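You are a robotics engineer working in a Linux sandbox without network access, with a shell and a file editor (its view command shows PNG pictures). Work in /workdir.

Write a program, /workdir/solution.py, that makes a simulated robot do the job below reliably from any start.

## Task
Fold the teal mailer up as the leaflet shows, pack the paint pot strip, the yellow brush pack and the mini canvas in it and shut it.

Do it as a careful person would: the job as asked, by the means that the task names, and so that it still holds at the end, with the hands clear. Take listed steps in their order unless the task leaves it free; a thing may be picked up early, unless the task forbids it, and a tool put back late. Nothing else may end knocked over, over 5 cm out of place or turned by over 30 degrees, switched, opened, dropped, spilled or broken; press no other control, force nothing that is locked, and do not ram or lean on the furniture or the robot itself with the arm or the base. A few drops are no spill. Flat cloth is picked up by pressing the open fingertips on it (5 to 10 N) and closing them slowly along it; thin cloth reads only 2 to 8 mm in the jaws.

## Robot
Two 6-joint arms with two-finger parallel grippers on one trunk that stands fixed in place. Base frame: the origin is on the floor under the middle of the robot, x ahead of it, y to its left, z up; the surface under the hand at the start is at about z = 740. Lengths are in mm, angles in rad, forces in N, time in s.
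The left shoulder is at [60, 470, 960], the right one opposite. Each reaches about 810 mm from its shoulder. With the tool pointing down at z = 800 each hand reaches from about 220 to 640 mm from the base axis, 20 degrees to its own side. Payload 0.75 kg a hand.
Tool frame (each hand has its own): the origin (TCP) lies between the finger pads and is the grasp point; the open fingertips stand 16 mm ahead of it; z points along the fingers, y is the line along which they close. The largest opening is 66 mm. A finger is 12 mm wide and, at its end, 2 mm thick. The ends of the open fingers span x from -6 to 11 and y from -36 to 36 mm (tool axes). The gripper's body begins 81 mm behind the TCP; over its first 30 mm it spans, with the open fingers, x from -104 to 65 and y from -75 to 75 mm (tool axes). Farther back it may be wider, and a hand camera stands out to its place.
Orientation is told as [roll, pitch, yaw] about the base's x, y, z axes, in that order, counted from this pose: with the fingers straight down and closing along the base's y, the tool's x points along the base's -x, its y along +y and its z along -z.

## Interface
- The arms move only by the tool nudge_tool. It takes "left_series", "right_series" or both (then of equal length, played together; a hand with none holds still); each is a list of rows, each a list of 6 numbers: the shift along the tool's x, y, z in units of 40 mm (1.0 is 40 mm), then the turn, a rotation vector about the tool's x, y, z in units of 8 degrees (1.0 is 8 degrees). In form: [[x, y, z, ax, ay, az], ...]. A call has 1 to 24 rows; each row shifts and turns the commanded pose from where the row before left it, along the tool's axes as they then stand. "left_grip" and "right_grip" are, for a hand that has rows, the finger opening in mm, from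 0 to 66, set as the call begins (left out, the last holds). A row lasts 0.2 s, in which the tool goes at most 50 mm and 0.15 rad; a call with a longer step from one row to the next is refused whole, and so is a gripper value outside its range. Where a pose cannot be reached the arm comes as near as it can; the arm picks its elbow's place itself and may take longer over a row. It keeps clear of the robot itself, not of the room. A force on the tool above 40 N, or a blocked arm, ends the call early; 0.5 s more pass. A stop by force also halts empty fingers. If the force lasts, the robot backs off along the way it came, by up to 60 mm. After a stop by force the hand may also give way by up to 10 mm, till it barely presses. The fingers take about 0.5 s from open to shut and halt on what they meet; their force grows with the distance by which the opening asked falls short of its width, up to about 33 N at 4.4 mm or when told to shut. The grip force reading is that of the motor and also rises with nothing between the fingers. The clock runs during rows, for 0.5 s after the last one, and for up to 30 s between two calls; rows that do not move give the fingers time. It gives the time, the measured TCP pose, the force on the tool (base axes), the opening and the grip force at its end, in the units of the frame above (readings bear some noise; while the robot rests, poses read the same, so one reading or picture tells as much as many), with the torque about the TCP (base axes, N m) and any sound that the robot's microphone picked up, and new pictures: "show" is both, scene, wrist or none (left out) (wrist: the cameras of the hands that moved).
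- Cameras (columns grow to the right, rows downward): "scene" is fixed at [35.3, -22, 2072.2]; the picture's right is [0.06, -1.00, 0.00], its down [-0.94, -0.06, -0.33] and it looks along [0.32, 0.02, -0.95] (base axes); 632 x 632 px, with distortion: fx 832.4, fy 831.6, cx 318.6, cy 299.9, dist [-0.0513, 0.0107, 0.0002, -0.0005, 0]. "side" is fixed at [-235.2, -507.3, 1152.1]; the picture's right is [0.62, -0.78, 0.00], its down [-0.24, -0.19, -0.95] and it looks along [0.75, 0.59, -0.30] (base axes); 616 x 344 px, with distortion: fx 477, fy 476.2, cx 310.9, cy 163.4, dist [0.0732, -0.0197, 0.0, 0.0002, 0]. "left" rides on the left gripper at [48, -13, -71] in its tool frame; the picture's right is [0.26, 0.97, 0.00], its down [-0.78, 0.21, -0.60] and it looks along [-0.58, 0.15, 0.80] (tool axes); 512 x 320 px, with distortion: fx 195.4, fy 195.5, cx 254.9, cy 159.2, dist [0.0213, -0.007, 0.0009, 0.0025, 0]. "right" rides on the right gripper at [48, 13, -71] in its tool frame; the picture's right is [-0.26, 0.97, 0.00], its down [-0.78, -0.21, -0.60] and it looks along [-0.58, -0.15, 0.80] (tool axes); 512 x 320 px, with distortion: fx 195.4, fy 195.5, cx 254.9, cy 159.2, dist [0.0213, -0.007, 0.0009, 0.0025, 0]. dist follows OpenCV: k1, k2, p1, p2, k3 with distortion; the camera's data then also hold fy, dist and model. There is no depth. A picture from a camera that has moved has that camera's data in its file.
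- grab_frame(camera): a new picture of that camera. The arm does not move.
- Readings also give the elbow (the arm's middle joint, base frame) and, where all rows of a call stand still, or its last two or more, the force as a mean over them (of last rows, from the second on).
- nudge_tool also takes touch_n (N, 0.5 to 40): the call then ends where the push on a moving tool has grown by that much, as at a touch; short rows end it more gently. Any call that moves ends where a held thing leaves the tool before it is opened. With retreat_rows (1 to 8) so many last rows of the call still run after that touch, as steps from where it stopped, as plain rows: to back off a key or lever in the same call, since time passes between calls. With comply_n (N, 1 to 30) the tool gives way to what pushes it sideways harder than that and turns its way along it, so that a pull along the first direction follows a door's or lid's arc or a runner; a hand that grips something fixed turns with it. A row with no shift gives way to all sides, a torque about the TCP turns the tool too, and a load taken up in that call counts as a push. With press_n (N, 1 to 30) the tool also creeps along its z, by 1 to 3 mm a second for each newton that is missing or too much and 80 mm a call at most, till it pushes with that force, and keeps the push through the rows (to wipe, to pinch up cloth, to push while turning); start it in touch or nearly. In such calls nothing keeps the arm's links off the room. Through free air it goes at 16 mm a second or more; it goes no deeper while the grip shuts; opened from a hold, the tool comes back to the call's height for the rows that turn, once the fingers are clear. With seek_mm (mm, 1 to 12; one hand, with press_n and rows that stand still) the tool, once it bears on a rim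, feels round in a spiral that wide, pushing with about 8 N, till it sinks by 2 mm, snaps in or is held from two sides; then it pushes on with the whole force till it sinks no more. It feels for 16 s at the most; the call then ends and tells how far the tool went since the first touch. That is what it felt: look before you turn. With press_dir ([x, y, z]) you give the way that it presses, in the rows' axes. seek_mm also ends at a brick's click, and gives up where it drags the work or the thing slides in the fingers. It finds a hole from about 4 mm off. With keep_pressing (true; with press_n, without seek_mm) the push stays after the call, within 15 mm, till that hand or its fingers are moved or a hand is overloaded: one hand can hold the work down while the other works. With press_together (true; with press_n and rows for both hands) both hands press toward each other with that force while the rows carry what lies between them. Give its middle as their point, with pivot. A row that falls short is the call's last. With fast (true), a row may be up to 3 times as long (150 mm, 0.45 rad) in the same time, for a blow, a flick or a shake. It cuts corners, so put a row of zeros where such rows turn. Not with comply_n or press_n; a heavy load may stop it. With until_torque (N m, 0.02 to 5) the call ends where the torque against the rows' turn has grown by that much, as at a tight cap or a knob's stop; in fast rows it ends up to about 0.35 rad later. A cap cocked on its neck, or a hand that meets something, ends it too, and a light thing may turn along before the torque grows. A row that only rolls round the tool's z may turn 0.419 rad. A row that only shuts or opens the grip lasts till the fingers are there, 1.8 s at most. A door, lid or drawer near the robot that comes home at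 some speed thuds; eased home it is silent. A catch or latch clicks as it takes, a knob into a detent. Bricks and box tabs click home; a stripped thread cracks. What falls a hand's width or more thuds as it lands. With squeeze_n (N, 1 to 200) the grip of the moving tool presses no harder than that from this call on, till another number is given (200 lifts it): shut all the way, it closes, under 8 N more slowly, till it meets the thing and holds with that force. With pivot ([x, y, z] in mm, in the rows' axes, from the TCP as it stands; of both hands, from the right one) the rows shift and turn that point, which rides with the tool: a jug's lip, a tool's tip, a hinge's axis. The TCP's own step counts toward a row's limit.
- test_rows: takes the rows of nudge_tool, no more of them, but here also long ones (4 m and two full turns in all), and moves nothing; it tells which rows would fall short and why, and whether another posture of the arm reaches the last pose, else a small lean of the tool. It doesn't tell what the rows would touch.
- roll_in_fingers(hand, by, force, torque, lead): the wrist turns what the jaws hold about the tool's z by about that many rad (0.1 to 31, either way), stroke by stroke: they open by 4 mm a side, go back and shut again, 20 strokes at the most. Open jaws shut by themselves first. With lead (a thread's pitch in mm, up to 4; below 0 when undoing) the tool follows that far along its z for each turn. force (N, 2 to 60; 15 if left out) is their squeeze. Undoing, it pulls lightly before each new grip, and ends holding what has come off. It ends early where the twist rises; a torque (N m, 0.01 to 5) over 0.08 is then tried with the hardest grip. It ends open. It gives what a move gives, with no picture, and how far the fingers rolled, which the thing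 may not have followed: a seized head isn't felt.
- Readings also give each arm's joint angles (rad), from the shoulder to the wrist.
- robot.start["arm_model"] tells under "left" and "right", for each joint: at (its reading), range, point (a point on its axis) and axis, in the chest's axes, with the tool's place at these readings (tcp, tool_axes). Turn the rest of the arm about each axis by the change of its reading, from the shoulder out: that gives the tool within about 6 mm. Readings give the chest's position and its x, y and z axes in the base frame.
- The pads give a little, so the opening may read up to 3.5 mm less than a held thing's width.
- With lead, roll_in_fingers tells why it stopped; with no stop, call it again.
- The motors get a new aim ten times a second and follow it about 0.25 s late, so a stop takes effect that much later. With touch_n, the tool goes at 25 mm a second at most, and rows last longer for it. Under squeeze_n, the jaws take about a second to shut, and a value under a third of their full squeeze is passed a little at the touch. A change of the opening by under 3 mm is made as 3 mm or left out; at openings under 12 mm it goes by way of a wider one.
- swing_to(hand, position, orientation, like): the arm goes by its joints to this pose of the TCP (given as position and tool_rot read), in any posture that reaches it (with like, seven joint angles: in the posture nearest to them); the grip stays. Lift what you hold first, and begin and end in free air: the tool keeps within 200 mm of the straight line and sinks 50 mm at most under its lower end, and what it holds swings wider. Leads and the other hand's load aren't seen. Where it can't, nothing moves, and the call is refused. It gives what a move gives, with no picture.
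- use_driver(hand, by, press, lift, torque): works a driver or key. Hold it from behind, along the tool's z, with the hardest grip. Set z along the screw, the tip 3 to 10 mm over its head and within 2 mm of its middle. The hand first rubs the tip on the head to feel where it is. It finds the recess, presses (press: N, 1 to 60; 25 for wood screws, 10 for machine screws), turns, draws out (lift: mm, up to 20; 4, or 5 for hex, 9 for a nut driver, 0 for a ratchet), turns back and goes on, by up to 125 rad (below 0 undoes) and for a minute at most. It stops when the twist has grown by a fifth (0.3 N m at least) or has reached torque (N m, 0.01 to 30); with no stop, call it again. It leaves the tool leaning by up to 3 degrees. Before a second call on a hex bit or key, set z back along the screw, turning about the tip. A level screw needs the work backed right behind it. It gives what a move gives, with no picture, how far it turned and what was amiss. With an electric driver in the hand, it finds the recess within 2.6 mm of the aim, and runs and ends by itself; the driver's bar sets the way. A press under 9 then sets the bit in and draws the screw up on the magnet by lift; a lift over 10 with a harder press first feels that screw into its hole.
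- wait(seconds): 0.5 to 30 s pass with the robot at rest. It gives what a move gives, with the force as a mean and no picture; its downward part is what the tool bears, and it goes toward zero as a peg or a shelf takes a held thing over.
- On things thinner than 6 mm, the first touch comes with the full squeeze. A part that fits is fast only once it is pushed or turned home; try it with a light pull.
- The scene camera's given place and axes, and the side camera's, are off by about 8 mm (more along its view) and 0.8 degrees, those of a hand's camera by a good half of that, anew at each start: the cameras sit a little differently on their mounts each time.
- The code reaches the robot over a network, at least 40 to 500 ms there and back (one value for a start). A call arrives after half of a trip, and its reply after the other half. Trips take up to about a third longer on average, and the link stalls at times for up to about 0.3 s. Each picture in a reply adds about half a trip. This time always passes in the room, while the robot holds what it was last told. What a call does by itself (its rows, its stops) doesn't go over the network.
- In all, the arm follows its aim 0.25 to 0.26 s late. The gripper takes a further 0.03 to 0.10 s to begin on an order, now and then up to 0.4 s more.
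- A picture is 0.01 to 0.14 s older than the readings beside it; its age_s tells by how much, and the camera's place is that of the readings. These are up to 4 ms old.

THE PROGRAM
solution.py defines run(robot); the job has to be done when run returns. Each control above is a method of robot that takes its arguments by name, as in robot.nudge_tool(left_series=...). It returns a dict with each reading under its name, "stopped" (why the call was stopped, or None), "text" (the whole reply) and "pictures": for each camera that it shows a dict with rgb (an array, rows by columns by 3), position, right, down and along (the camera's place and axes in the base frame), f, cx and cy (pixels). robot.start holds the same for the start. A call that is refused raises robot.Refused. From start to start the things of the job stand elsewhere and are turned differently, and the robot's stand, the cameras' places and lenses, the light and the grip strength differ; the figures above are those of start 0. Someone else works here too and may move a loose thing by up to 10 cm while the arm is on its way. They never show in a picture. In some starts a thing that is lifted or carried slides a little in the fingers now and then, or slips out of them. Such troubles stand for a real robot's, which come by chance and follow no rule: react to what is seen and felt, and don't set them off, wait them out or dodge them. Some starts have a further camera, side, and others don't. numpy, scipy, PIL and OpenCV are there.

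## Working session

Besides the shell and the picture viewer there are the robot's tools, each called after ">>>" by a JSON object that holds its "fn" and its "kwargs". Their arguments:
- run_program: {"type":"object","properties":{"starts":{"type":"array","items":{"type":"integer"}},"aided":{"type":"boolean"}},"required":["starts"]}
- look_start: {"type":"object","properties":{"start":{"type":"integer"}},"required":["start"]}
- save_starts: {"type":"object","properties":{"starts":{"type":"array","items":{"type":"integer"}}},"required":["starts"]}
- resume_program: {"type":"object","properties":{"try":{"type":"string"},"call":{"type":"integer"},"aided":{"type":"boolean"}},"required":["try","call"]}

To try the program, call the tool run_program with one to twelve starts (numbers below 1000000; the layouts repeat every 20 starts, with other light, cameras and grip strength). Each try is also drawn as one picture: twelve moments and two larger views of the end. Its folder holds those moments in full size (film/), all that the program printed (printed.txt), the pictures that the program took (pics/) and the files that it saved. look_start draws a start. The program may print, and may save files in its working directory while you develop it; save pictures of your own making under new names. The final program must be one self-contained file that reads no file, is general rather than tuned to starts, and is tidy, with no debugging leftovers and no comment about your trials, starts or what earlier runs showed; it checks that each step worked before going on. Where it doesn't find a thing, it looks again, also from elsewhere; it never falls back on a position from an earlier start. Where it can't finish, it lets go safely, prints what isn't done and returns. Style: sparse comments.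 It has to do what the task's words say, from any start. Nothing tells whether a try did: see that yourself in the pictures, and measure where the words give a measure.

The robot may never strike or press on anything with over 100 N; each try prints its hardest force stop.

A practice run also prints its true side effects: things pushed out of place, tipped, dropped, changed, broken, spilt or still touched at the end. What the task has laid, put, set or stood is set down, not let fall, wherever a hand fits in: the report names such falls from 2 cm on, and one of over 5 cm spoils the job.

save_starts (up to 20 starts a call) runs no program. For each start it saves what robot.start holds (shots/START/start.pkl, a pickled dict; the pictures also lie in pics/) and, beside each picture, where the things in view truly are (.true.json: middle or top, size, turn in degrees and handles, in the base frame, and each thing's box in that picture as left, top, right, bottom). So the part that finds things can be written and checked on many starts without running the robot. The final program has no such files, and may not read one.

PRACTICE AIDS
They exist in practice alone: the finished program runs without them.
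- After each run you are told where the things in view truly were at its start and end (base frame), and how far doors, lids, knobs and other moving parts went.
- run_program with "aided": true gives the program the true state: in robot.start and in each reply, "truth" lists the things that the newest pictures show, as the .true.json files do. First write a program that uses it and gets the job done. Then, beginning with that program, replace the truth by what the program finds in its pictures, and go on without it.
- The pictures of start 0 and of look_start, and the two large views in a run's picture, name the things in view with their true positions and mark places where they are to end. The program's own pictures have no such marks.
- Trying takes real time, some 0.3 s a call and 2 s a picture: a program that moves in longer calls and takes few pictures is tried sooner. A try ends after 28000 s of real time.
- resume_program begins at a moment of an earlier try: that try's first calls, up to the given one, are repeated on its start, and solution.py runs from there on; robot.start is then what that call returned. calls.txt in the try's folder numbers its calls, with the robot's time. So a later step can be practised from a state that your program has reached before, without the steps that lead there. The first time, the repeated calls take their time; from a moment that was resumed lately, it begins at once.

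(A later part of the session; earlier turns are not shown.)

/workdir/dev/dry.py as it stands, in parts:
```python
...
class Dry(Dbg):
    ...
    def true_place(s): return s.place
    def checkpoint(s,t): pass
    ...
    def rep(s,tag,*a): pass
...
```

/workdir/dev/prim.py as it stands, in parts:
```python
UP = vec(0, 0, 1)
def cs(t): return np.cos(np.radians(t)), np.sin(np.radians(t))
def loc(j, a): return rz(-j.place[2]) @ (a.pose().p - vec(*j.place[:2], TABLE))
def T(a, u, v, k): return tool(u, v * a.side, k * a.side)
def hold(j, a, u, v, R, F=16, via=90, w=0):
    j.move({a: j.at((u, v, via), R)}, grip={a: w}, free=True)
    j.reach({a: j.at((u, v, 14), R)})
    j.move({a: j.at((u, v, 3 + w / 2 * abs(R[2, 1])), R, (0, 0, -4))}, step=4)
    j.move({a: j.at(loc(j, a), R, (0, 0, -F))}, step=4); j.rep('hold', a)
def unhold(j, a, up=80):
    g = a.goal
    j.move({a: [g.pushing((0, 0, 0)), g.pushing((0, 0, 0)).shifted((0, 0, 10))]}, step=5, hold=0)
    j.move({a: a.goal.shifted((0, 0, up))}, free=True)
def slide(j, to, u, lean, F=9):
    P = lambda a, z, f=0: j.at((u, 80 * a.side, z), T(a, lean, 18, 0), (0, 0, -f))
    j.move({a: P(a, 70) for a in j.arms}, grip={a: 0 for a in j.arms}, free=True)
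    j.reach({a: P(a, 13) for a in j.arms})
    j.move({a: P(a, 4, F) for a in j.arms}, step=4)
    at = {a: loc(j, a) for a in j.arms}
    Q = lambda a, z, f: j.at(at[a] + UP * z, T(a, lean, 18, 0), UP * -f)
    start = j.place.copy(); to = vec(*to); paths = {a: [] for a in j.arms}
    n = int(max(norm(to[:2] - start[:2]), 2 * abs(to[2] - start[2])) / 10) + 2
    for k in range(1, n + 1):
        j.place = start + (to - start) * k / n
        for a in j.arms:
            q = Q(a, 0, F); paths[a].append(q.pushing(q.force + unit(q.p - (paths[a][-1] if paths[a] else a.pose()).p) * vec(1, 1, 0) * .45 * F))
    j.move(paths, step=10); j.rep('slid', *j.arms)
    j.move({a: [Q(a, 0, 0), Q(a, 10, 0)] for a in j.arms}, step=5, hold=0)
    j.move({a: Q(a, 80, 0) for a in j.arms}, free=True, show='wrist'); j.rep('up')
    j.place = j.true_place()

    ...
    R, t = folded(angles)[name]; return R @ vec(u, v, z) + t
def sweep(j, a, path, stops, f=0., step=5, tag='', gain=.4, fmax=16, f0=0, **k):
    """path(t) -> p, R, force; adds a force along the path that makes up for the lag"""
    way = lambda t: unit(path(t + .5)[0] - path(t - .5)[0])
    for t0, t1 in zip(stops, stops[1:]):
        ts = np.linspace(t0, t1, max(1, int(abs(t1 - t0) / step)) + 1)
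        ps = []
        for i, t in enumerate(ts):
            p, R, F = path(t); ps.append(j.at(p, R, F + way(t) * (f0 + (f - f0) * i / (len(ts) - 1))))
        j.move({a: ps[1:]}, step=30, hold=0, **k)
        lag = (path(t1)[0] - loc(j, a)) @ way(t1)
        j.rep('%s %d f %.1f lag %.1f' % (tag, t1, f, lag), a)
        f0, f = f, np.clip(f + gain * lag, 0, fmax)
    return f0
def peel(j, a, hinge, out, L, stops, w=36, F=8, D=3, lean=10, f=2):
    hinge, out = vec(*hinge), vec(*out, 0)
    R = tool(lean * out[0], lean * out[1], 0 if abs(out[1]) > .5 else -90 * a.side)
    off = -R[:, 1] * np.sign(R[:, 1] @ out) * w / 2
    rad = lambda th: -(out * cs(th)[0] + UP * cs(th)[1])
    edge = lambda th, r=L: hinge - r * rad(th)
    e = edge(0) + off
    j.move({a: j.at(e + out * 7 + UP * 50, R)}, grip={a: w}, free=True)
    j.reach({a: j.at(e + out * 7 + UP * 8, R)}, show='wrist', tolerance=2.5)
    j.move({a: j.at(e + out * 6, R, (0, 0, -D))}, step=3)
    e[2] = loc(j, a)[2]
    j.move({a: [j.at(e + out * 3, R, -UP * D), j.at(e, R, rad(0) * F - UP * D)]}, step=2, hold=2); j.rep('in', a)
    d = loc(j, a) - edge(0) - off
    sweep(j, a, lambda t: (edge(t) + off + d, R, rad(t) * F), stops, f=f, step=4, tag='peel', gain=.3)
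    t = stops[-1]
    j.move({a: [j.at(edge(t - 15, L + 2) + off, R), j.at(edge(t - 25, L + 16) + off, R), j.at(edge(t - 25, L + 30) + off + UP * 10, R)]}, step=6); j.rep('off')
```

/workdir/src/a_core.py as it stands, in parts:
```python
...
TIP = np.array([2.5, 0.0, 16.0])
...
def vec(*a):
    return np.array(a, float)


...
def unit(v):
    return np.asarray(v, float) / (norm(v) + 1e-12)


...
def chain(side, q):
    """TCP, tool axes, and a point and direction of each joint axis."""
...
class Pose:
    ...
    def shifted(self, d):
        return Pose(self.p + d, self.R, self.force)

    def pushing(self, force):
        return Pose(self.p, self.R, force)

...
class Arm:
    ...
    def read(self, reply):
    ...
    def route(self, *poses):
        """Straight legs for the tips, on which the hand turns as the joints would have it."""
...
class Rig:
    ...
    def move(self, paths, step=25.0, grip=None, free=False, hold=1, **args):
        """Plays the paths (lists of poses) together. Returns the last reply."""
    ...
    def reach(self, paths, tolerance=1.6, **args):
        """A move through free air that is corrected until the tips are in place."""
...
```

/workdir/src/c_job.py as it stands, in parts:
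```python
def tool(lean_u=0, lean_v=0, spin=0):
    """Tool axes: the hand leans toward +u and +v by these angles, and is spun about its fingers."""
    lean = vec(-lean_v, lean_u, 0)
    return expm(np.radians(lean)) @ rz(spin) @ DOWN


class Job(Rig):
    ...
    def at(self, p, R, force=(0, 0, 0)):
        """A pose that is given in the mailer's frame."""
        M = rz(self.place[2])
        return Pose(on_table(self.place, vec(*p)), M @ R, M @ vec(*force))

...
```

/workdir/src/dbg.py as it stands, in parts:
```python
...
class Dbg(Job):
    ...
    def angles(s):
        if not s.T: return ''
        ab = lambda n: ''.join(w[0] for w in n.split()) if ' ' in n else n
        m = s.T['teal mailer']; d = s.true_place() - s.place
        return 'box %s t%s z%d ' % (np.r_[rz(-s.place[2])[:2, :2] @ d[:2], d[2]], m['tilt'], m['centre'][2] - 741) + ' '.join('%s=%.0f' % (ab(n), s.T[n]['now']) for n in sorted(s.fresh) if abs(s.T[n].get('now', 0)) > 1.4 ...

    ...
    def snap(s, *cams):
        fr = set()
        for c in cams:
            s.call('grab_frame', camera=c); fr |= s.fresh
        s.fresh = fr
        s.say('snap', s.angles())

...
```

View /workdir/runs/027_start16/film.png

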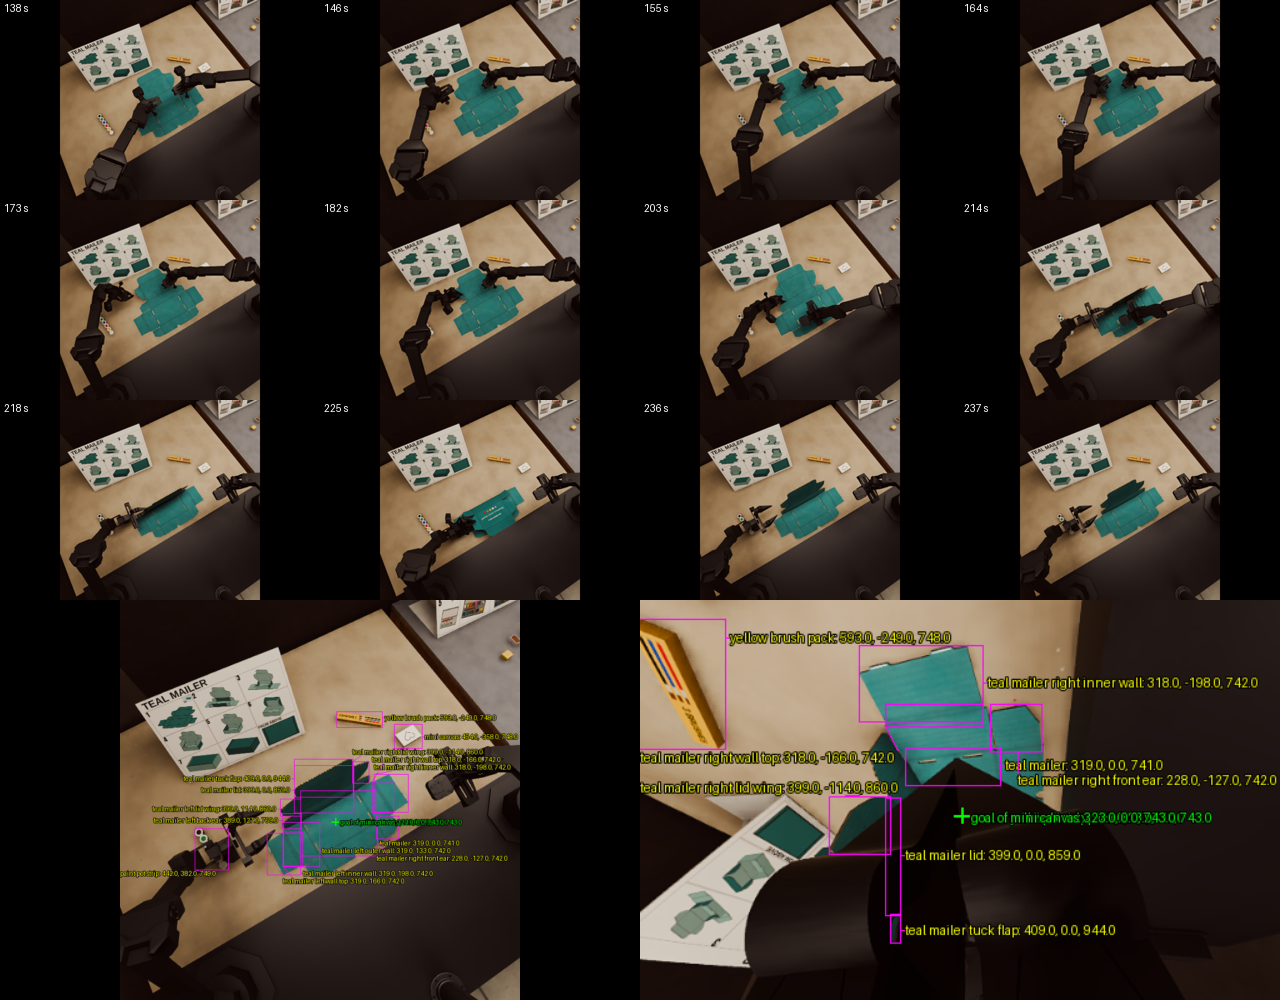

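```bash
cd /workdir; python3 - <<'E'
s=open('dev/prim.py').read()
s=s.replace("def peel(j, a, hinge, out, L, stops, w=36, F=8, D=3, lean=10, f=2):","def peel(j, a, hinge, out, L, stops, w=36, F=8, D=3, lean=10, f=2, spin=0):")
s=s.replace("R = tool(lean * out[0], lean * out[1], 0 if abs(out[1]) > .5 else -90 * a.side)","R = tool(lean * out[0], lean * out[1], spin * a.side)")
s=s.replace("j.move({a: j.at(e + out * 7 + UP * 50, R)}, grip={a: w}, free=True)","j.move({a: a.route(j.at(e + out * 7 + UP * 60, R))}, grip={a: w}, free=True)")
s=s.replace("j.move({a: j.at((u, v, via), R)}, grip={a: w}, free=True)","j.move({a: a.route(j.at((u, v, via), R))}, grip={a: w}, free=True)")
s=s.replace("j.move({a: P(a, 70) for a in j.arms}, grip","j.move({a: a.route(P(a, 70)) for a in j.arms}, grip")
open('dev/prim.py','w').write(s)
E
cat > dev/x11.py <<'E'
def experiment(j):
    L, R = j.arms
    j.place = j.true_place()
    j.move({L: L.route(j.at((0, 200, 150), T(L, 0, 25, 0)))}, free=True)
    slide(j, (395, 0, 0), -10, -15)
    j.checkpoint('B')
    j.move({L: j.at((-80, 100, 120), T(L, -10, 10, 0)), R: j.at((-10, -130, 100), T(R, -5, 25, 0))}, free=True)
    hold(j, R, 22, -80, T(R, 0, 45, 0), 21, via=60)
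    V = -35
    peel(j, L, (-61.5, V, 1.35), (-1, 0), 58.5, [0, 15, 35, 55, 78], spin=90, f=3)
    Rr = T(L, -10, 15, 90); off = Rr[:, 1] * np.sign(Rr[0, 1]) * 18
    def path(t):
        rad = vec(-cs(t)[0], 0, cs(t)[1]); nrm = vec(cs(t)[1], 0, cs(t)[0])
        p = vec(-61.5, V, 1.35) + off - 1.35 * nrm
        p = p + (rad * 58.5 + Rr[:, 2] * 12 if t < 80 else rad * 46.5)
        return p, Rr, -rad * np.interp(t, [25, 40, 70, 90, 150], [0, 4, 4, 2, 2])
    p = path(36)[0]
    j.reach({L: [j.at(p + vec(-14, 0, 12), Rr), j.at(p + vec(-8, 0, 0), Rr)]}, step=10); j.rep('scoop', L)
    sweep(j, L, path, [36, 55, 75, 95, 115, 135, 150], f=4, tag='front', show='wrist')
    j.snap('scene')
    sweep(j, L, lambda t: path(t)[:2] + (UP * 0,), [150, 110, 80], f=0, tag='front', fmax=0, show='wrist')
    j.move({L: [L.goal.shifted((-10, 0, 5)), L.goal.shifted((-15, 20, 70))]}, step=10)
    unhold(j, R); j.snap('scene', 'left', 'right')
    j.checkpoint('front')
E
dev/mk x11 && python3 dev/dry.py "[(319,0,0)]"; dev/mk x11 runs/027_start16/state_back.txt
```

```text
3 slide 691   left J5min 14 jump 3 elbow 113 J46 72 right J5min 14 jump 3 elbow 113 J46 72
4 slide 692   left J5min 13 jump 1 elbow 114 J46 73 right J5min 13 jump 1 elbow 114 J46 73
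5 slide 701   left J5min 13 jump 3 elbow 102 J46 73 right J5min 13 jump 3 elbow 102 J46 73
13 peel 728   left J5min 44 jump 5 elbow 65 J46 163
14 peel 729   left J5min 59 jump 2 elbow 65 J46 165
15 peel 730   left J5min 59 jump 0 elbow 66 J46 165
16 peel 732   left J5min 59 jump 0 elbow 66 J46 165
17 sweep 716   left J5min 59 jump 1 elbow 65 J46 164
18 sweep 716   left J5min 61 jump 1 elbow 64 J46 164
19 sweep 716   left J5min 63 jump 1 elbow 61 J46 162
20 sweep 716   left J5min 66 jump 1 elbow 56 J46 160
21 peel 736   left J5min 67 jump 1 elbow 56 J46 162
22 experiment 754   left J5min 38 jump 6 elbow 62 J46 162
done (319, 0, 0) 37
```

```bash
cd /workdir; python3 - <<'E'
s=open('dev/prim.py').read()
s=s.replace("j.at((u, 80 * a.side, z), T(a, lean, 18, 0), (0, 0, -f))","j.at((u, 135 * a.side, z), T(a, lean, 3, -90), (0, 0, -f))").replace("UP * z, T(a, lean, 18, 0)","UP * z, T(a, lean, 3, -90)")
open('dev/prim.py','w').write(s)
s=open('dev/x11.py').read()
s=s.replace("slide(j, (395, 0, 0), -10, -15)","slide(j, (395, 0, 0), -25, 0)").replace("spin=90","spin=-90").replace("T(L, -10, 15, 90)","T(L, -10, 20, -90)").replace("j.at((0, 200, 150), T(L, 0, 25, 0))","j.at((-20, 200, 150), T(L, 0, 15, -90))").replace("T(L, -10, 10, 0)), R: j.at((-10, -130, 100), T(R, -5, 25, 0))","T(L, -5, 5, -90)), R: j.at((-25, -160, 100), T(R, 0, 25, -45))")
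open('dev/x11.py','w').write(s)
E
dev/mk x11 && python3 dev/dry.py "[(319,0,0)]"; dev/mk x11 runs/027_start16/state_back.txt
```

```text
done (319, 0, 0) 37
```

>>> {"fn": "resume_program", "kwargs": {"try": "027_start16", "call": 113, "aided": true}}

```text
start 16: the program ran to its end; ended at 313 s after 40 calls; force stops 0; side effects: kit box is still touched; kit box right inner is still touched; picture: runs/028_start16/film.png
truly, at the start (base frame, mm): teal mailer middle [350.0, -20.0, 741.0], turned -93.0 degrees; paint pot strip middle [442.0, 382.0, 749.0], turned 10.0 degrees; teal mailer inside top [354.0, -20.0, 743.0], turned -93.0 degrees; yellow brush pack middle [593.0, -249.0, 748.0], turned 50.0 degrees; mini canvas middle [454.0, -358.0, 748.0], turned 92.0 degrees; teal mailer left wall top middle [360.0, 146.0, 741.0], turned to 0.0 degrees (shut 90.0, open 0.0); teal mailer left inner wall middle [362.0, 178.0, 741.0], turned to 0.0 degrees (shut 90.0, open 0.0); teal mailer left outer wall middle [358.0, 113.0, 741.0], turned to 0.0 degrees (shut 90.0, open 0.0); teal mailer left back ear middle [447.0, 102.0, 741.0], turned to 0.0 degrees (shut 90.0, open 0.0); teal mailer left front ear middle [268.0, 112.0, 741.0], turned to -0.0 degrees (shut 90.0, open 0.0); teal mailer left lid wing middle [538.0, 83.0, 741.0], turned to 0.0 degrees (shut 90.0, open 0.0); teal mailer back wall middle [441.0, -25.0, 741.0], turned to -0.0 degrees (shut 90.0, open 0.0); teal mailer right wall top middle [341.0, -185.0, 741.0], turned to 0.0 degrees (shut 90.0, open 0.0); teal mailer right inner wall middle [339.0, -218.0, 741.0], turned to 0.0 degrees (shut 90.0, open 0.0); teal mailer right outer wall middle [343.0, -153.0, 741.0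], turned to 0.0 degrees (shut 90.0, open 0.0); teal mailer right back ear middle [433.0, -152.0, 741.0], turned to 0.0 degrees (shut 90.0, open 0.0)
truly, at the end (base frame, mm): teal mailer middle [387.0, -1.0, 810.0], turned -88.0 degrees; paint pot strip middle [442.0, 382.0, 749.0], turned 10.0 degrees; teal mailer inside top [391.0, 0.0, 811.0], turned -88.0 degrees; yellow brush pack middle [593.0, -249.0, 748.0], turned 50.0 degrees; mini canvas middle [454.0, -358.0, 748.0], turned 92.0 degrees; teal mailer right outer wall middle [391.0, -130.0, 839.0], turned to -9.7 degrees (shut 90.0, open 0.0); teal mailer right back ear middle [463.0, -115.0, 867.0], turned to -4.3 degrees (shut 90.0, open 0.0); teal mailer front wall middle [296.0, -3.0, 811.0], turned to 0.2 degrees (shut 90.0, open 0.0); teal mailer right wall top middle [391.0, -163.0, 841.0], turned to -2.8 degrees (shut 90.0, open 0.0); teal mailer back wall middle [458.0, 8.0, 836.0], turned to 70.4 degrees (shut 90.0, open 0.0); teal mailer right inner wall middle [392.0, -195.0, 842.0], turned to -2.0 degrees (shut 90.0, open 0.0); teal mailer right front ear middle [301.0, -126.0, 843.0], turned to 0.5 degrees (shut 90.0, open 0.0); teal mailer right lid wing middle [486.0, -79.0, 949.0], turned to 0.3 degrees (shut 90.0, open 0.0); teal mailer lid middle [483.0, 31.0, 919.0], turned to 5.3 degrees (shut 90.0, open 0.0); teal mailer left front ear middle [294.0, 120.0, 779.0], turned to 0.9 degrees (shut 90.0, open 0.0); teal mailer left outer wall middle [383.0, 128.0, 777.0], turned to 0.8 degrees (shut 90.0, open 0.0)
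truly, parts that move: teal mailer left wall top turns from 90 (shut) to 0 (open) degrees: 0 at the start, -0.1 to 0.8 on the way, 0.8 at the end; teal mailer left inner wall turns from 90 (shut) to 0 (open) degrees: 0 at the start, 0 to 0 on the way, -0 at the end; teal mailer left outer wall turns from 90 (shut) to 0 (open) degrees: 0 at the start, -0.1 to 0.8 on the way, 0.8 at the end; teal mailer left back ear turns from 90 (shut) to 0 (open) degrees: 0 at the start, -12.7 to 0.1 on the way, -4.3 at the end; teal mailer left front ear turns from 90 (shut) to 0 (open) degrees: -0 at the start, -0 to 1 on the way, 0.9 at the end; teal mailer left lid wing turns from 90 (shut) to 0 (open) degrees: 0 at the start, -24.1 to 81.2 on the way, 2.8 at the end; teal mailer back wall turns from 90 (shut) to 0 (open) degrees: -0 at the start, -0.1 to 143.3 on the way, 70.4 at the end; teal mailer right wall top turns from 90 (shut) to 0 (open) degrees: 0 at the start, -2.8 to 0.7 on the way, -2.8 at the end
120 slid L [-30.6 138.3   5.2] e[-3.1  0.5  0.1] F[-9  5 13] w0 | R [ -28.9 -135.2    3.6] e[-2.9  2.7  0.2] F[-8 -4 13] w0 | box [-8.7  2.3  1.5] t0 z0 lbe=-4 llw=3 rbe=-4
122 up box [-7.7  2.3  1.5] t0 z1 lbe=-4 llw=3 rbe=-4
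122 checkpoint B
128 hold R [ 23.7 -79.7   5.1] e[ 0.  -0.2  0.3] F[ 0  2 22] w0 | box [1. 2. 0.] t0 z0 bw=72 lid=5 rbe=-4
132 in L [-101.8  -33.2    6.2] e[0.4 1.8 0.3] F[-9  9  8] w37 | box [1. 2. 0.] t0 z0 bw=72 lid=5 rbe=-4
133 peel 15 f 3.0 lag -9.3 L [-73.9 -23.9  24.1] e[26.   9.3  2.7] F[-1 -1 -2] w36 | box [1. 2. 0.] t0 z0 bw=72 lid=5 rbe=-4
134 peel 35 f 0.2 lag -6.9 L [-74.2 -23.1  36.3] e[17.1 10.1 -3.5] F[ 0  1 -2] w36 | box [1. 2. 0.] t0 z0 bw=72 lid=5 rbe=-4
135 peel 55 f 0.0 lag -1.8 L [-67.3 -22.5  43.5] e[  9.6  10.7 -10.6] F[-2  7  1] w36 | box [1. 2. 0.] t0 z0 bw=72 lid=5 rbe=-4
136 peel 78 f 0.0 lag 2.6 L [-55.3 -24.   49.6] e[  0.2   9.2 -13.8] F[-3  8  1] w36 | box [1. 2. 0.] t0 z0 bw=72 lid=5 rbe=-4
137 off box [1. 2. 0.] t0 z0 bw=72 lid=5 rbe=-4
138 scoop L [-97.9 -38.9  25.7] e[-0.  -0.3 -0.9] F[-2  4  2] w36 | box [1. 2. 0.] t0 z0 bw=72 lid=5 rbe=-4
139 front 55 f 4.0 lag -10.5 L [-63.3 -31.3  40.3] e[13.1  7.2 -0.2] F[ 0  1 -4] w36 | box [1. 2. 0.] t0 z0 bw=72 lid=5 rbe=-4
140 front 75 f 0.0 lag 1.8 L [-57.6 -32.7  41.3] e[ 0.6  5.8 -8.2] F[-4  5  1] w36 | box [1. 2. 0.] t0 z0 bw=72 lid=5 rbe=-4
141 front 95 f 0.7 lag 1.0 L [-42.3 -30.5  45.7] e[-1.3  3.9 -5.1] F[-4  6  1] w36 | box [1. 2. 0.] t0 z0 bw=72 lid=5 rbe=-4
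142 front 115 f 1.1 lag -1.6 L [-26.2 -29.8  41.3] e[-0.8  4.6 -5.8] F[-3  6  2] w36 | box [1. 2. 0.] t0 z0 bw=72 lid=5 rbe=-4
143 front 135 f 0.5 lag -0.2 L [-17.1 -32.6  32.3] e[-5.3  1.8 -6. ] F[-4  6  1] w36 | box [1. 2. 0.] t0 z0 bw=72 lid=5 rbe=-4
144 front 150 f 0.4 lag -0.8 L [-10.5 -33.1  24. ] e[-6.3  1.3 -4.8] F[-3  5  1] w36 | box [1. 2. 0.] t0 z0 bw=72 lid=5 rbe=-4
145 snap box [1. 2. 0.] t0 z0 bw=72 lid=5 rbe=-4
146 front 110 f 0.0 lag -1.2 L [-27.9 -34.8  48.6] e[ 1.2 -0.3  0. ] F[ 3 -7 -3] w36 | box [1. 2. 0.] t0 z0 bw=72 lid=5 rbe=-4
147 front 80 f 0.0 lag -0.9 L [-52.4 -33.7  50.2] e[0.8 0.7 0.2] F[ 4 -7 -2] w36 | box [1. 2. 0.] t0 z0 bw=72 lid=5 rbe=-4
153 snap box [ 1. -2.  1.] t15 z69 bw=70 lid=5 rbe=-4 riw=-2 row=-10 rwt=-3
153 checkpoint front
```

View /workdir/runs/028_start16/film.png

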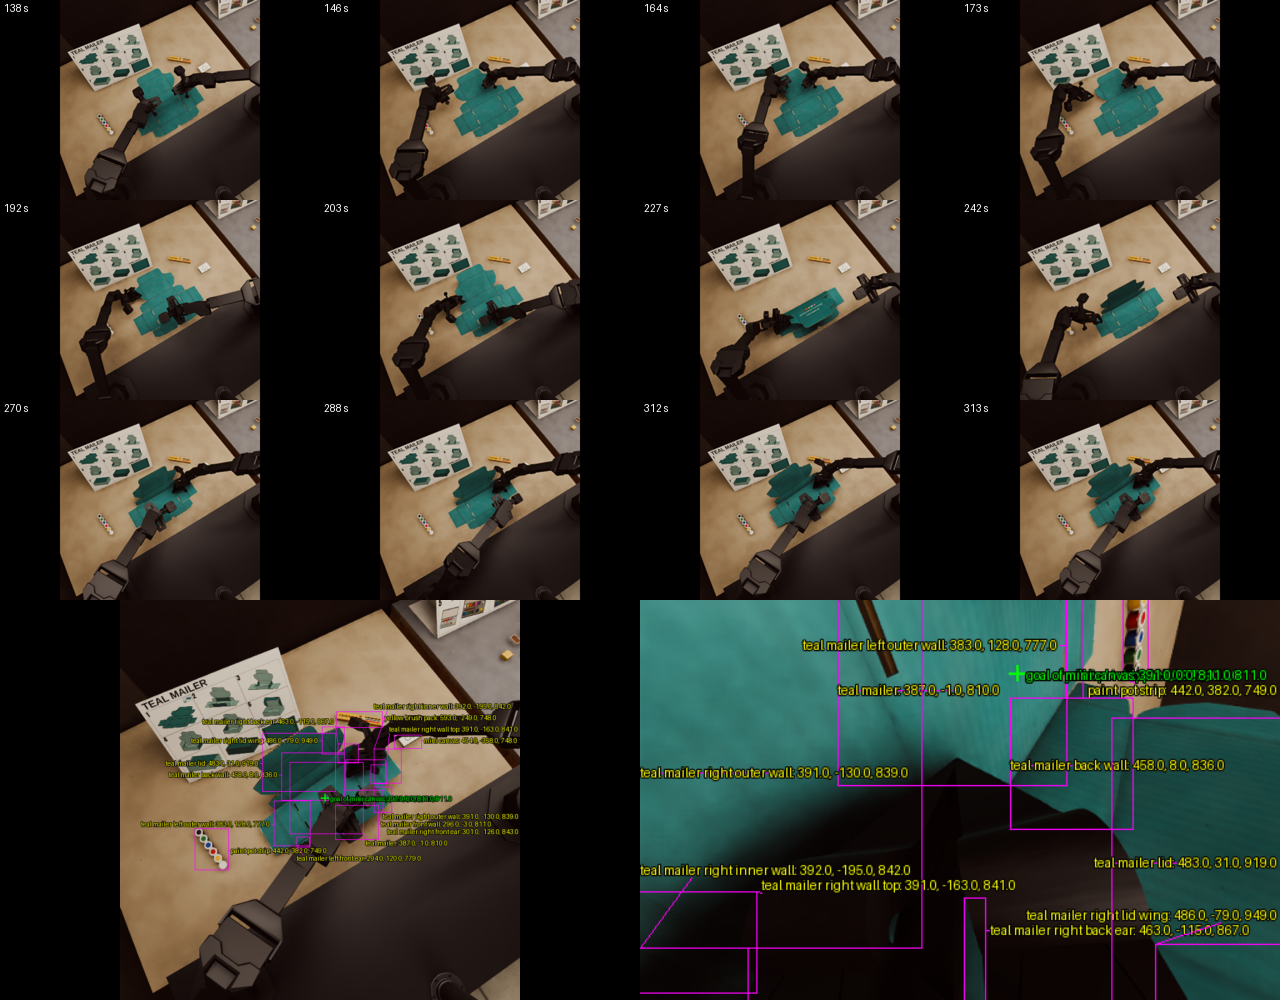

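```bash
cd /workdir; ls runs/028_start16/pics/*.png | tail -16; tail -12 runs/028_start16/calls.txt | cut -c1-200; python3 - <<'E'
import pickle,numpy as np
np.set_printoptions(precision=1,suppress=True,linewidth=200)
exec(open('/workdir/src/a_core.py').read())
for e in pickle.load(open('/workdir/runs/028_start16/log.pkl','rb')):
    if 123<=e['n']<=133 or e['n']>=147:
        o=[]
        for h,s in (('left',1),('right',-1)):
            a=e[h]; p,R=chain(s,a['q']+a['cal'][:6])[:2]; p=p+a['cal'][6:9]+R@TIP
            o+=[p-[e['place'][0],e['place'][1],740],a['felt']]
        print(e['n'],e['name'][:5],round(e['t'],1),*o)
E
```

```text
runs/028_start16/pics/145_left.png
runs/028_start16/pics/156_left.png
runs/028_start16/pics/156_right.png
runs/028_start16/pics/165_left.png
runs/028_start16/pics/175_left.png
runs/028_start16/pics/176_left.png
runs/028_start16/pics/177_left.png
runs/028_start16/pics/178_left.png
runs/028_start16/pics/179_left.png
runs/028_start16/pics/180_left.png
runs/028_start16/pics/181_scene.png
runs/028_start16/pics/182_left.png
runs/028_start16/pics/183_left.png
runs/028_start16/pics/187_scene.png
runs/028_start16/pics/188_left.png
runs/028_start16/pics/189_right.png
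142 296.8 s nudge_tool
143 298.5 s nudge_tool
144 300.0 s nudge_tool
145 300.4 s grab_frame
146 303.0 s nudge_tool
147 305.1 s nudge_tool
148 308.0 s nudge_tool
149 310.2 s nudge_tool
150 312.0 s nudge_tool
151 312.2 s grab_frame
152 312.6 s grab_frame
153 313.0 s grab_frame
123 nudge 261.8 [-82.5  99.4 119.8] [ 3.3 -4.4 -2.3] [ -20.2 -160.   100.5] [ 5.1  3.2 -1.8]
124 nudge 264.6 [-82.8  99.6 119.9] [ 2.9 -4.7  0.7] [ 25.5 -81.3  60.2] [-2.9 -3.2  1.4]
125 nudge 266.0 [-83.   99.7 120. ] [ 3.1 -3.  -1.7] [ 25.  -81.3  13.4] [-2.2 -2.   1.8]
126 nudge 267.1 [-83.   99.8 120.1] [ 3.8 -3.2 -1.3] [ 24.6 -80.6  13.3] [-3.8 -2.6  2.2]
127 nudge 268.7 [-83.1  99.9 120.2] [ 3.1 -2.8 -1.4] [ 25.8 -78.8   4.8] [-5.  -4.9 10.3]
128 nudge 270.5 [-83.3  99.9 120.3] [ 3.2 -3.4 -1. ] [ 25.8 -79.    5.1] [ 0.   1.6 22. ]
129 nudge 272.7 [-110.   -36.5   61.9] [-2.9  7.3  0.3] [ 25.8 -79.    4.6] [ 1.3  3.5 20.2]
130 nudge 274.2 [-109.3  -36.9   11.2] [ 0.7 -1.   1.6] [ 25.8 -79.1   4.5] [-0.9  0.4 22.1]
131 nudge 275.9 [-109.2  -35.     6. ] [-2.3  5.  11.5] [ 25.9 -79.1   4.5] [ 1.   1.6 22.7]
132 nudge 277.9 [-100.9  -35.8    6.2] [-8.7  8.8  8.5] [ 25.9 -79.1   4.4] [-0.1  1.3 22.9]
133 nudge 279.3 [-73.2 -25.8  24.1] [-0.5 -1.  -2.3] [ 25.9 -79.    4.5] [-0.2  0.  24.8]
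147 nudge 305.1 [-51.5 -35.1  50.2] [ 4.2 -6.6 -2.4] [ 25.9 -79.1   4.5] [-1.4  0.2 25.2]
148 nudge 308.0 [-67.3 -16.3 120.2] [ 1.9 -5.4 -1.3] [ 25.9 -79.1   4.5] [-0.2  0.5 23.2]
149 nudge 310.2 [-67.2 -16.  120.3] [ 2.2 -5.2 -2.1] [ 26.2 -79.4  13.5] [ 3.   2.9 -3.9]
150 nudge 312.0 [-67.3 -15.7 120.4] [ 1.5 -4.1 -1.9] [ 25.6 -79.   92.7] [ 0.1  0.6 -3.8]Traceback (most recent call last):
  File "<stdin>", line 10, in <module>
TypeError: type NoneType doesn't define __round__ method
```

```bash
cd /workdir; python3 - <<'E'
s=open('dev/prim.py').read()
s=s.replace("g.pushing((0, 0, 0)).shifted((0, 0, 10))]","g.pushing((0, 0, 0)).shifted(g.R[:, 2] * -12)]")
open('dev/prim.py','w').write(s)
s=open('src/dbg.py').read()
s=s.replace("'%s=%.0f' % (ab(n), s.T[n]['now']) for n in sorted(s.fresh) if abs(s.T[n].get('now', 0)) > 1.4)","'%s=%.0f' % (ab(n), s.T[n]['now']) for n in sorted(s.fresh) if abs(s.T[n].get('now', 0)) > 0.5 and n not in getattr(s, 'mute', ()))")
open('src/dbg.py','w').write(s)
E
cat > dev/x12.py <<'E'
def experiment(j):
    L, R = j.arms
    j.mute = ('lid', 'back wall', 'left back ear', 'right back ear', 'left lid wing', 'tuck flap')
    j.move({L: L.route(j.at((-100, 100, 120), T(L, -5, 5, 90))), R: R.route(j.at((-25, -130, 120), T(R, 0, 15, -90)))}, free=True)
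    hold(j, R, 0, -25, T(R, 0, 25, -90), 18, via=60)
    j.checkpoint('held')
    a = L; hinge, out, Ln, w, F, D = vec(-61.5, 32, 1.35), vec(-1, 0, 0), 58.5, 36, 8, 3
    Rr = T(L, -10, 0, 90)
    off = -Rr[:, 1] * np.sign(Rr[:, 1] @ out) * w / 2
    rad = lambda th: -(out * cs(th)[0] + UP * cs(th)[1])
    edge = lambda th, r=Ln: hinge - r * rad(th)
    e = edge(0) + off
    j.move({a: a.route(j.at(e + out * 7 + UP * 60, Rr))}, grip={a: w}, free=True)
    j.reach({a: j.at(e + out * 7 + UP * 8, Rr)}, show='wrist', tolerance=2.5)
    j.move({a: j.at(e + out * 6, Rr, (0, 0, -D))}, step=3); j.rep('down', a)
    e[2] = loc(j, a)[2]
    j.move({a: [j.at(e + out * 3, Rr, -UP * D), j.at(e, Rr, rad(0) * F - UP * D)]}, step=2, hold=2, show='wrist'); j.rep('in', a)
    e = loc(j, a)
    for z, f in ((0, -1), (0, 1), (1, 2), (2, 3), (4, 3), (7, 3), (10, 3)):
        j.move({a: j.at(e + UP * z, Rr, rad(0) * F + UP * f)}, step=2, show='wrist'); j.rep('z %d f %d' % (z, f), a)
E
dev/mk x12 && python3 dev/dry.py "[(387,2,1.5)]"; dev/mk x12 runs/028_start16/state_B.txt
```

```text
6 experiment 749   left J5min 52 jump 5 elbow 88 J46 165
7 experiment 750 L.rail/stand 10  left J5min 49 jump 2 elbow 88 J46 167
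8 experiment 751 L.rail/stand 9  left J5min 48 jump 0 elbow 89 J46 167
9 experiment 753   left J5min 48 jump 0 elbow 88 J46 167
10 experiment 756   left J5min 48 jump 0 elbow 88 J46 167
11 experiment 756   left J5min 48 jump 0 elbow 88 J46 167
12 experiment 756   left J5min 48 jump 0 elbow 88 J46 167
13 experiment 756   left J5min 48 jump 0 elbow 88 J46 167
14 experiment 756   left J5min 48 jump 0 elbow 88 J46 167
15 experiment 756   left J5min 48 jump 0 elbow 88 J46 166
16 experiment 756   left J5min 49 jump 0 elbow 88 J46 166
done (387, 2, 1.5) 16
```

>>> {"fn": "resume_program", "kwargs": {"try": "028_start16", "call": 122, "aided": true}}

```text
start 16: the program ran to its end; ended at 294 s after 19 calls; force stops 0; side effects: kit box is still touched; picture: runs/029_start16/film.png
truly, at the start (base frame, mm): teal mailer middle [350.0, -20.0, 741.0], turned -93.0 degrees; paint pot strip middle [442.0, 382.0, 749.0], turned 10.0 degrees; teal mailer inside top [354.0, -20.0, 743.0], turned -93.0 degrees; yellow brush pack middle [593.0, -249.0, 748.0], turned 50.0 degrees; mini canvas middle [454.0, -358.0, 748.0], turned 92.0 degrees; teal mailer left wall top middle [360.0, 146.0, 741.0], turned to 0.0 degrees (shut 90.0, open 0.0); teal mailer left inner wall middle [362.0, 178.0, 741.0], turned to 0.0 degrees (shut 90.0, open 0.0); teal mailer left outer wall middle [358.0, 113.0, 741.0], turned to 0.0 degrees (shut 90.0, open 0.0); teal mailer left back ear middle [447.0, 102.0, 741.0], turned to 0.0 degrees (shut 90.0, open 0.0); teal mailer left front ear middle [268.0, 112.0, 741.0], turned to -0.0 degrees (shut 90.0, open 0.0); teal mailer left lid wing middle [538.0, 83.0, 741.0], turned to 0.0 degrees (shut 90.0, open 0.0);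 teal mailer back wall middle [441.0, -25.0, 741.0], turned to -0.0 degrees (shut 90.0, open 0.0); teal mailer right wall top middle [341.0, -185.0, 741.0], turned to 0.0 degrees (shut 90.0, open 0.0); teal mailer right inner wall middle [339.0, -218.0, 741.0], turned to 0.0 degrees (shut 90.0, open 0.0); teal mailer right outer wall middle [343.0, -153.0, 741.0], turned to 0.0 degrees (shut 90.0, open 0.0); teal mailer right back ear middle [433.0, -152.0, 741.0], turned to 0.0 degrees (shut 90.0, open 0.0)
truly, at the end (base frame, mm): teal mailer middle [387.0, 1.0, 741.0], turned -89.0 degrees; paint pot strip middle [442.0, 382.0, 749.0], turned 10.0 degrees; teal mailer inside top [391.0, 1.0, 743.0], turned -89.0 degrees; yellow brush pack middle [593.0, -249.0, 748.0], turned 50.0 degrees; mini canvas middle [454.0, -358.0, 748.0], turned 92.0 degrees; teal mailer front wall middle [296.0, 0.0, 741.0], turned to 0.0 degrees (shut 90.0, open 0.0); teal mailer back wall middle [457.0, 2.0, 770.0], turned to 71.8 degrees (shut 90.0, open 0.0); teal mailer left front ear middle [295.0, 127.0, 742.0], turned to 0.2 degrees (shut 90.0, open 0.0); teal mailer right outer wall middle [388.0, -132.0, 742.0], turned to 0.1 degrees (shut 90.0, open 0.0); teal mailer right back ear middle [461.0, -125.0, 768.0], turned to -4.3 degrees (shut 90.0, open 0.0); teal mailer left outer wall middle [385.0, 134.0, 742.0], turned to 0.0 degrees (shut 90.0, open 0.0); teal mailer right front ear middle [299.0, -127.0, 742.0], turned to 0.5 degrees (shut 90.0, open 0.0); teal mailer lid middle [480.0, 3.0, 856.0], turned to 5.3 degrees (shut 90.0, open 0.0); teal mailer right wall top middle [389.0, -164.0, 742.0], turned to 0.7 degrees (shut 90.0, open 0.0); teal mailer left wall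 top middle [384.0, 167.0, 742.0], turned to 0.8 degrees (shut 90.0, open 0.0); teal mailer right lid wing middle [482.0, -111.0, 857.0], turned to 0.3 degrees (shut 90.0, open 0.0)
truly, parts that move: teal mailer left wall top turns from 90 (shut) to 0 (open) degrees: 0 at the start, 0 to 0.8 on the way, 0.8 at the end; teal mailer left inner wall turns from 90 (shut) to 0 (open) degrees: 0 at the start, 0 to 0 on the way, -0 at the end; teal mailer left outer wall turns from 90 (shut) to 0 (open) degrees: 0 at the start, -0.1 to 0.1 on the way, 0 at the end; teal mailer left back ear turns from 90 (shut) to 0 (open) degrees: 0 at the start, -4.3 to 0 on the way, -4.3 at the end; teal mailer left front ear turns from 90 (shut) to 0 (open) degrees: -0 at the start, -0 to 0.3 on the way, 0.2 at the end; teal mailer left lid wing turns from 90 (shut) to 0 (open) degrees: 0 at the start, 0 to 2.8 on the way, 2.8 at the end; teal mailer back wall turns from 90 (shut) to 0 (open) degrees: -0 at the start, -0 to 71.9 on the way, 71.8 at the end; teal mailer right wall top turns from 90 (shut) to 0 (open) degrees: 0 at the start, 0 to 0.7 on the way, 0.7 at the end
130 hold R [  0.  -26.    6.5] e[ 0.1 -0.   0.2] F[ 2  1 18] w0 | box [0. 1. 0.] t0 z0 rwt=1
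130 checkpoint held
133 down L [-108.9   34.6    5.6] e[-0.6  2.6  1.1] F[-2  2 11] w36 | box [0. 1. 0.] t0 z0 rwt=1
134 in L [-101.4   34.3    6. ] e[0.8 2.3 0.4] F[-7  5  5] w37 | box [0. 1. 0.] t0 z0 lwt=1 rwt=1
135 z 0 f -1 L [-101.5   34.3    6.1] e[-0.   0.   0.1] F[-4 -6 -3] w37 | box [0. 1. 0.] t0 z0 fw=1 lwt=1 rwt=1
136 z 0 f 1 L [-101.1   34.4    6.4] e[0.4 0.1 0.4] F[-4 -3 -2] w38 | box [0. 1. 0.] t0 z0 fw=1 lwt=1 rwt=1
137 z 1 f 2 L [-100.8   34.4    7.7] e[0.6 0.1 0.7] F[-7  2 -4] w37 | box [0. 1. 0.] t0 z0 fw=2 lwt=1 rwt=1
138 z 2 f 3 L [-100.6   34.3    8.6] e[0.9 0.  0.6] F[-6 -1 -4] w38 | box [0. 1. 0.] t0 z0 fw=3 lwt=1 rwt=1
139 z 4 f 3 L [-100.3   34.2   10.3] e[ 1.2 -0.1  0.3] F[-5 -2 -6] w38 | box [0. 0. 0.] t0 z0 fw=5 lwt=1 rwt=1
140 z 7 f 3 L [-100.2   34.4   13.1] e[1.2 0.1 0.1] F[-5 -1 -5] w38 | box [0. 0. 0.] t0 z0 fw=8 lwt=1 rwt=1
141 z 10 f 3 L [-96.4  33.6  19.9] e[ 5.  -0.7  3.9] F[ 0 -2 -3] w36 | box [ 1. -0.  0.] t0 z0 lwt=1 rwt=1
```

```bash
cd /workdir; python3 - <<'E'
s=open('dev/prim.py').read()
s=s[:s.index('def sweep(')]+'''def other(j, a): return j.right if a is j.left else j.left
def against(j, a, poses, k=.55):
    """the holder pushes back"""
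    b = other(j, a); g = b.goal
    if g.force[2] > -8: return {a: poses}
    return {a: poses, b: [g.pushing((-k * p.force[0], -k * p.force[1], g.force[2])) for p in poses]}
def sweep(j, a, path, stops, f=0., step=5, tag='', gain=.4, fmax=16, f0=0, quiet=False, **k):
    """path(t) -> p, R, force; adds a force along the path that makes up for the lag"""
    way = lambda t: unit(path(t + .5)[0] - path(t - .5)[0])
    for t0, t1 in zip(stops, stops[1:]):
        ts = np.linspace(t0, t1, max(1, int(abs(t1 - t0) / step)) + 1)
        ps = []
        for i, t in enumerate(ts):
            p, R, F = path(t); ps.append(j.at(p, R, F + way(t) * (f0 + (f - f0) * i / (len(ts) - 1))))
        j.move(against(j, a, ps[1:]), step=30, hold=0, **k)
        lag = (path(t1)[0] - loc(j, a)) @ way(t1)
        if not quiet or t1 == stops[-1]: j.rep('%s %d f %.1f lag %.1f' % (tag, t1, f, lag), a)
        f0, f = f, np.clip(f + gain * lag, 0, fmax)
    return f0
def peel(j, a, hinge, out, L, stops, w=36, F=8, D=3, lean=10, f=2, spin=0, sink=10, release=True):
    hinge, out = vec(*hinge), vec(*out, 0)
    R = tool(lean * out[0], lean * out[1], spin * a.side)
    off = -R[:, 1] * np.sign(R[:, 1] @ out) * w / 2
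    rad = lambda th: -(out * cs(th)[0] + UP * cs(th)[1])
    edge = lambda th, r=L: hinge - r * rad(th)
    e = edge(0) + off
    j.move({a: a.route(j.at(e + out * 7 + UP * 60, R))}, grip={a: w}, free=True)
    j.reach({a: j.at(e + out * 7 + UP * 8, R)}, tolerance=2.5)
    j.move({a: j.at(e + out * 6, R, (0, 0, -D))}, step=3)
    e[2] = loc(j, a)[2]
    j.move(against(j, a, [j.at(e + out * 3, R, -UP * D), j.at(e, R, rad(0) * 8 - UP * D), j.at(e, R, rad(0) * F - UP * sink)]), step=2, hold=2); j.rep('in', a)
    d = loc(j, a) - edge(0) - off
    j.move({a: j.at(e + d * vec(1, 1, 0), R, rad(0) * F)}, step=2, hold=0) if False else None
    sweep(j, a, lambda t: (edge(t) + off + d, R, rad(t) * F * np.interp(t, [30, 70], [1, .7])), stops, f=f, step=3, tag='peel', gain=.3, show='wrist')
    t = stops[-1] * .5
    if release:
        j.move(against(j, a, [j.at(edge(t + 8) + off + d, R, rad(t) * 5), j.at(edge(t, L + 2) + off, R), j.at(edge(t, L + 16) + off, R), j.at(edge(t, L + 24) + off + UP * 10, R)]), step=6, show='wrist'); j.rep('off')
'''
s=s.replace("    j.move({a: j.at(e + d * vec(1, 1, 0), R, rad(0) * F)}, step=2, hold=0) if False else None\n","")
open('dev/prim.py','w').write(s)
E
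cat > dev/x11.py <<'E'
def experiment(j):
    L, R = j.arms
    j.mute = ('lid', 'left back ear', 'right back ear', 'left lid wing', 'tuck flap', 'left wall top', 'right wall top')
    j.move({L: L.route(j.at((-100, 130, 120), T(L, -5, 5, -90))), R: R.route(j.at((-25, -130, 120), T(R, -5, 15, -90)))}, free=True)
    hold(j, R, 0, 12, T(R, -3, 25, -90), 20, via=60)
    peel(j, L, (-61.5, 32, 1.35), (-1, 0), 58.5, [0, 10, 25, 42, 60], spin=-90, f=3, F=16)
    V = 62
    Rr = T(L, -15, 25, -90); off = Rr[:, 1] * np.sign(Rr[0, 1]) * 18
    def path(t):
        rad = vec(-cs(t)[0], 0, cs(t)[1]); nrm = vec(cs(t)[1], 0, cs(t)[0])
        p = vec(-61.5, V, 1.35) + off - 1.35 * nrm
        p = p + (rad * 58.5 + vec(.26, 0, -.97) * 13 if t < 75 else rad * 45.5)
        return p, Rr, -rad * np.interp(t, [15, 28, 60, 90, 150], [0, 7, 6, 3, 3])
    p = path(25)[0]
    j.reach({L: [j.at(p + vec(-14, 0, 12), Rr), j.at(p + vec(-8, 0, 0), Rr)]}, step=10); j.rep('scoop', L)
    sweep(j, L, path, [25, 40, 57, 75, 95, 115, 135, 150], f=4, tag='front', show='wrist')
    j.snap('scene')
    sweep(j, L, lambda t: path(t)[:2] + (UP * 0,), [150, 110, 75], f=0, tag='front', fmax=0, show='wrist')
    j.move({L: [L.goal.shifted((-10, 0, 5)), L.goal.shifted((-15, 20, 70))]}, step=10)
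    unhold(j, R); j.snap('scene', 'left', 'right')
    j.checkpoint('front')
E
dev/mk x11 && python3 dev/dry.py "[(387,2,1.5)]"; dev/mk x11 runs/028_start16/state_B.txt
```

```text
7 peel 735 L.f+1/R.rail 6 L.rail/stand 10 
8 peel 736 L.f+1/R.rail 6 L.rail/R.rail 9 L.rail/stand 9 
9 peel 738 L.f+1/R.rail 6 L.rail/R.rail 8 L.rail/R.wrist 11 
10 sweep 722 L.f+1/R.rail 6 L.rail/R.rail 10 L.rail/R.wrist 11 
11 sweep 722 L.f+1/R.rail 6 L.rail/R.d405 10 
12 sweep 722 L.rail/R.d405 0 L.rail/R.mount 7 L.f+1/R.rail 8 
13 sweep 722 L.rail/R.d405 -14 L.rail/R.mount -2 L.f+1/R.rail 12 
14 peel 743 L.rail/R.d405 -10 L.rail/R.mount -3 L.f+1/R.rail 9 
15 experiment 758 L.rail/stand 4  left J5min 5 jump 10 elbow 87 J46 28
16 sweep 722 L.rail/stand 11  left J5min 5 jump 7 elbow 116 J46 28
17 sweep 722   left J5min 8 jump 3 elbow 115 J46 27
18 sweep 722   left J5min 10 jump 3 elbow 113 J46 34
19 sweep 722   left J5min 12 jump 1 elbow 110 J46 39
20 sweep 722 L.d405/R.d405 6  left J5min 14 jump 1 elbow 108 J46 44
21 sweep 722 L.d405/R.d405 -5  left J5min 14 jump 1 elbow 106 J46 49
22 sweep 722 L.d405/R.d405 -12 L.mount/R.d405 10  left J5min 14 jump 1 elbow 105 J46 51
24 sweep 722 L.d405/R.d405 -8  left J5min 14 jump 1 elbow 105 J46 51
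25 sweep 722   left J5min 12 jump 1 elbow 109 J46 43
26 experiment 762   left J5min 12 jump 2 elbow 113 J46 34
done (387, 2, 1.5) 31
```

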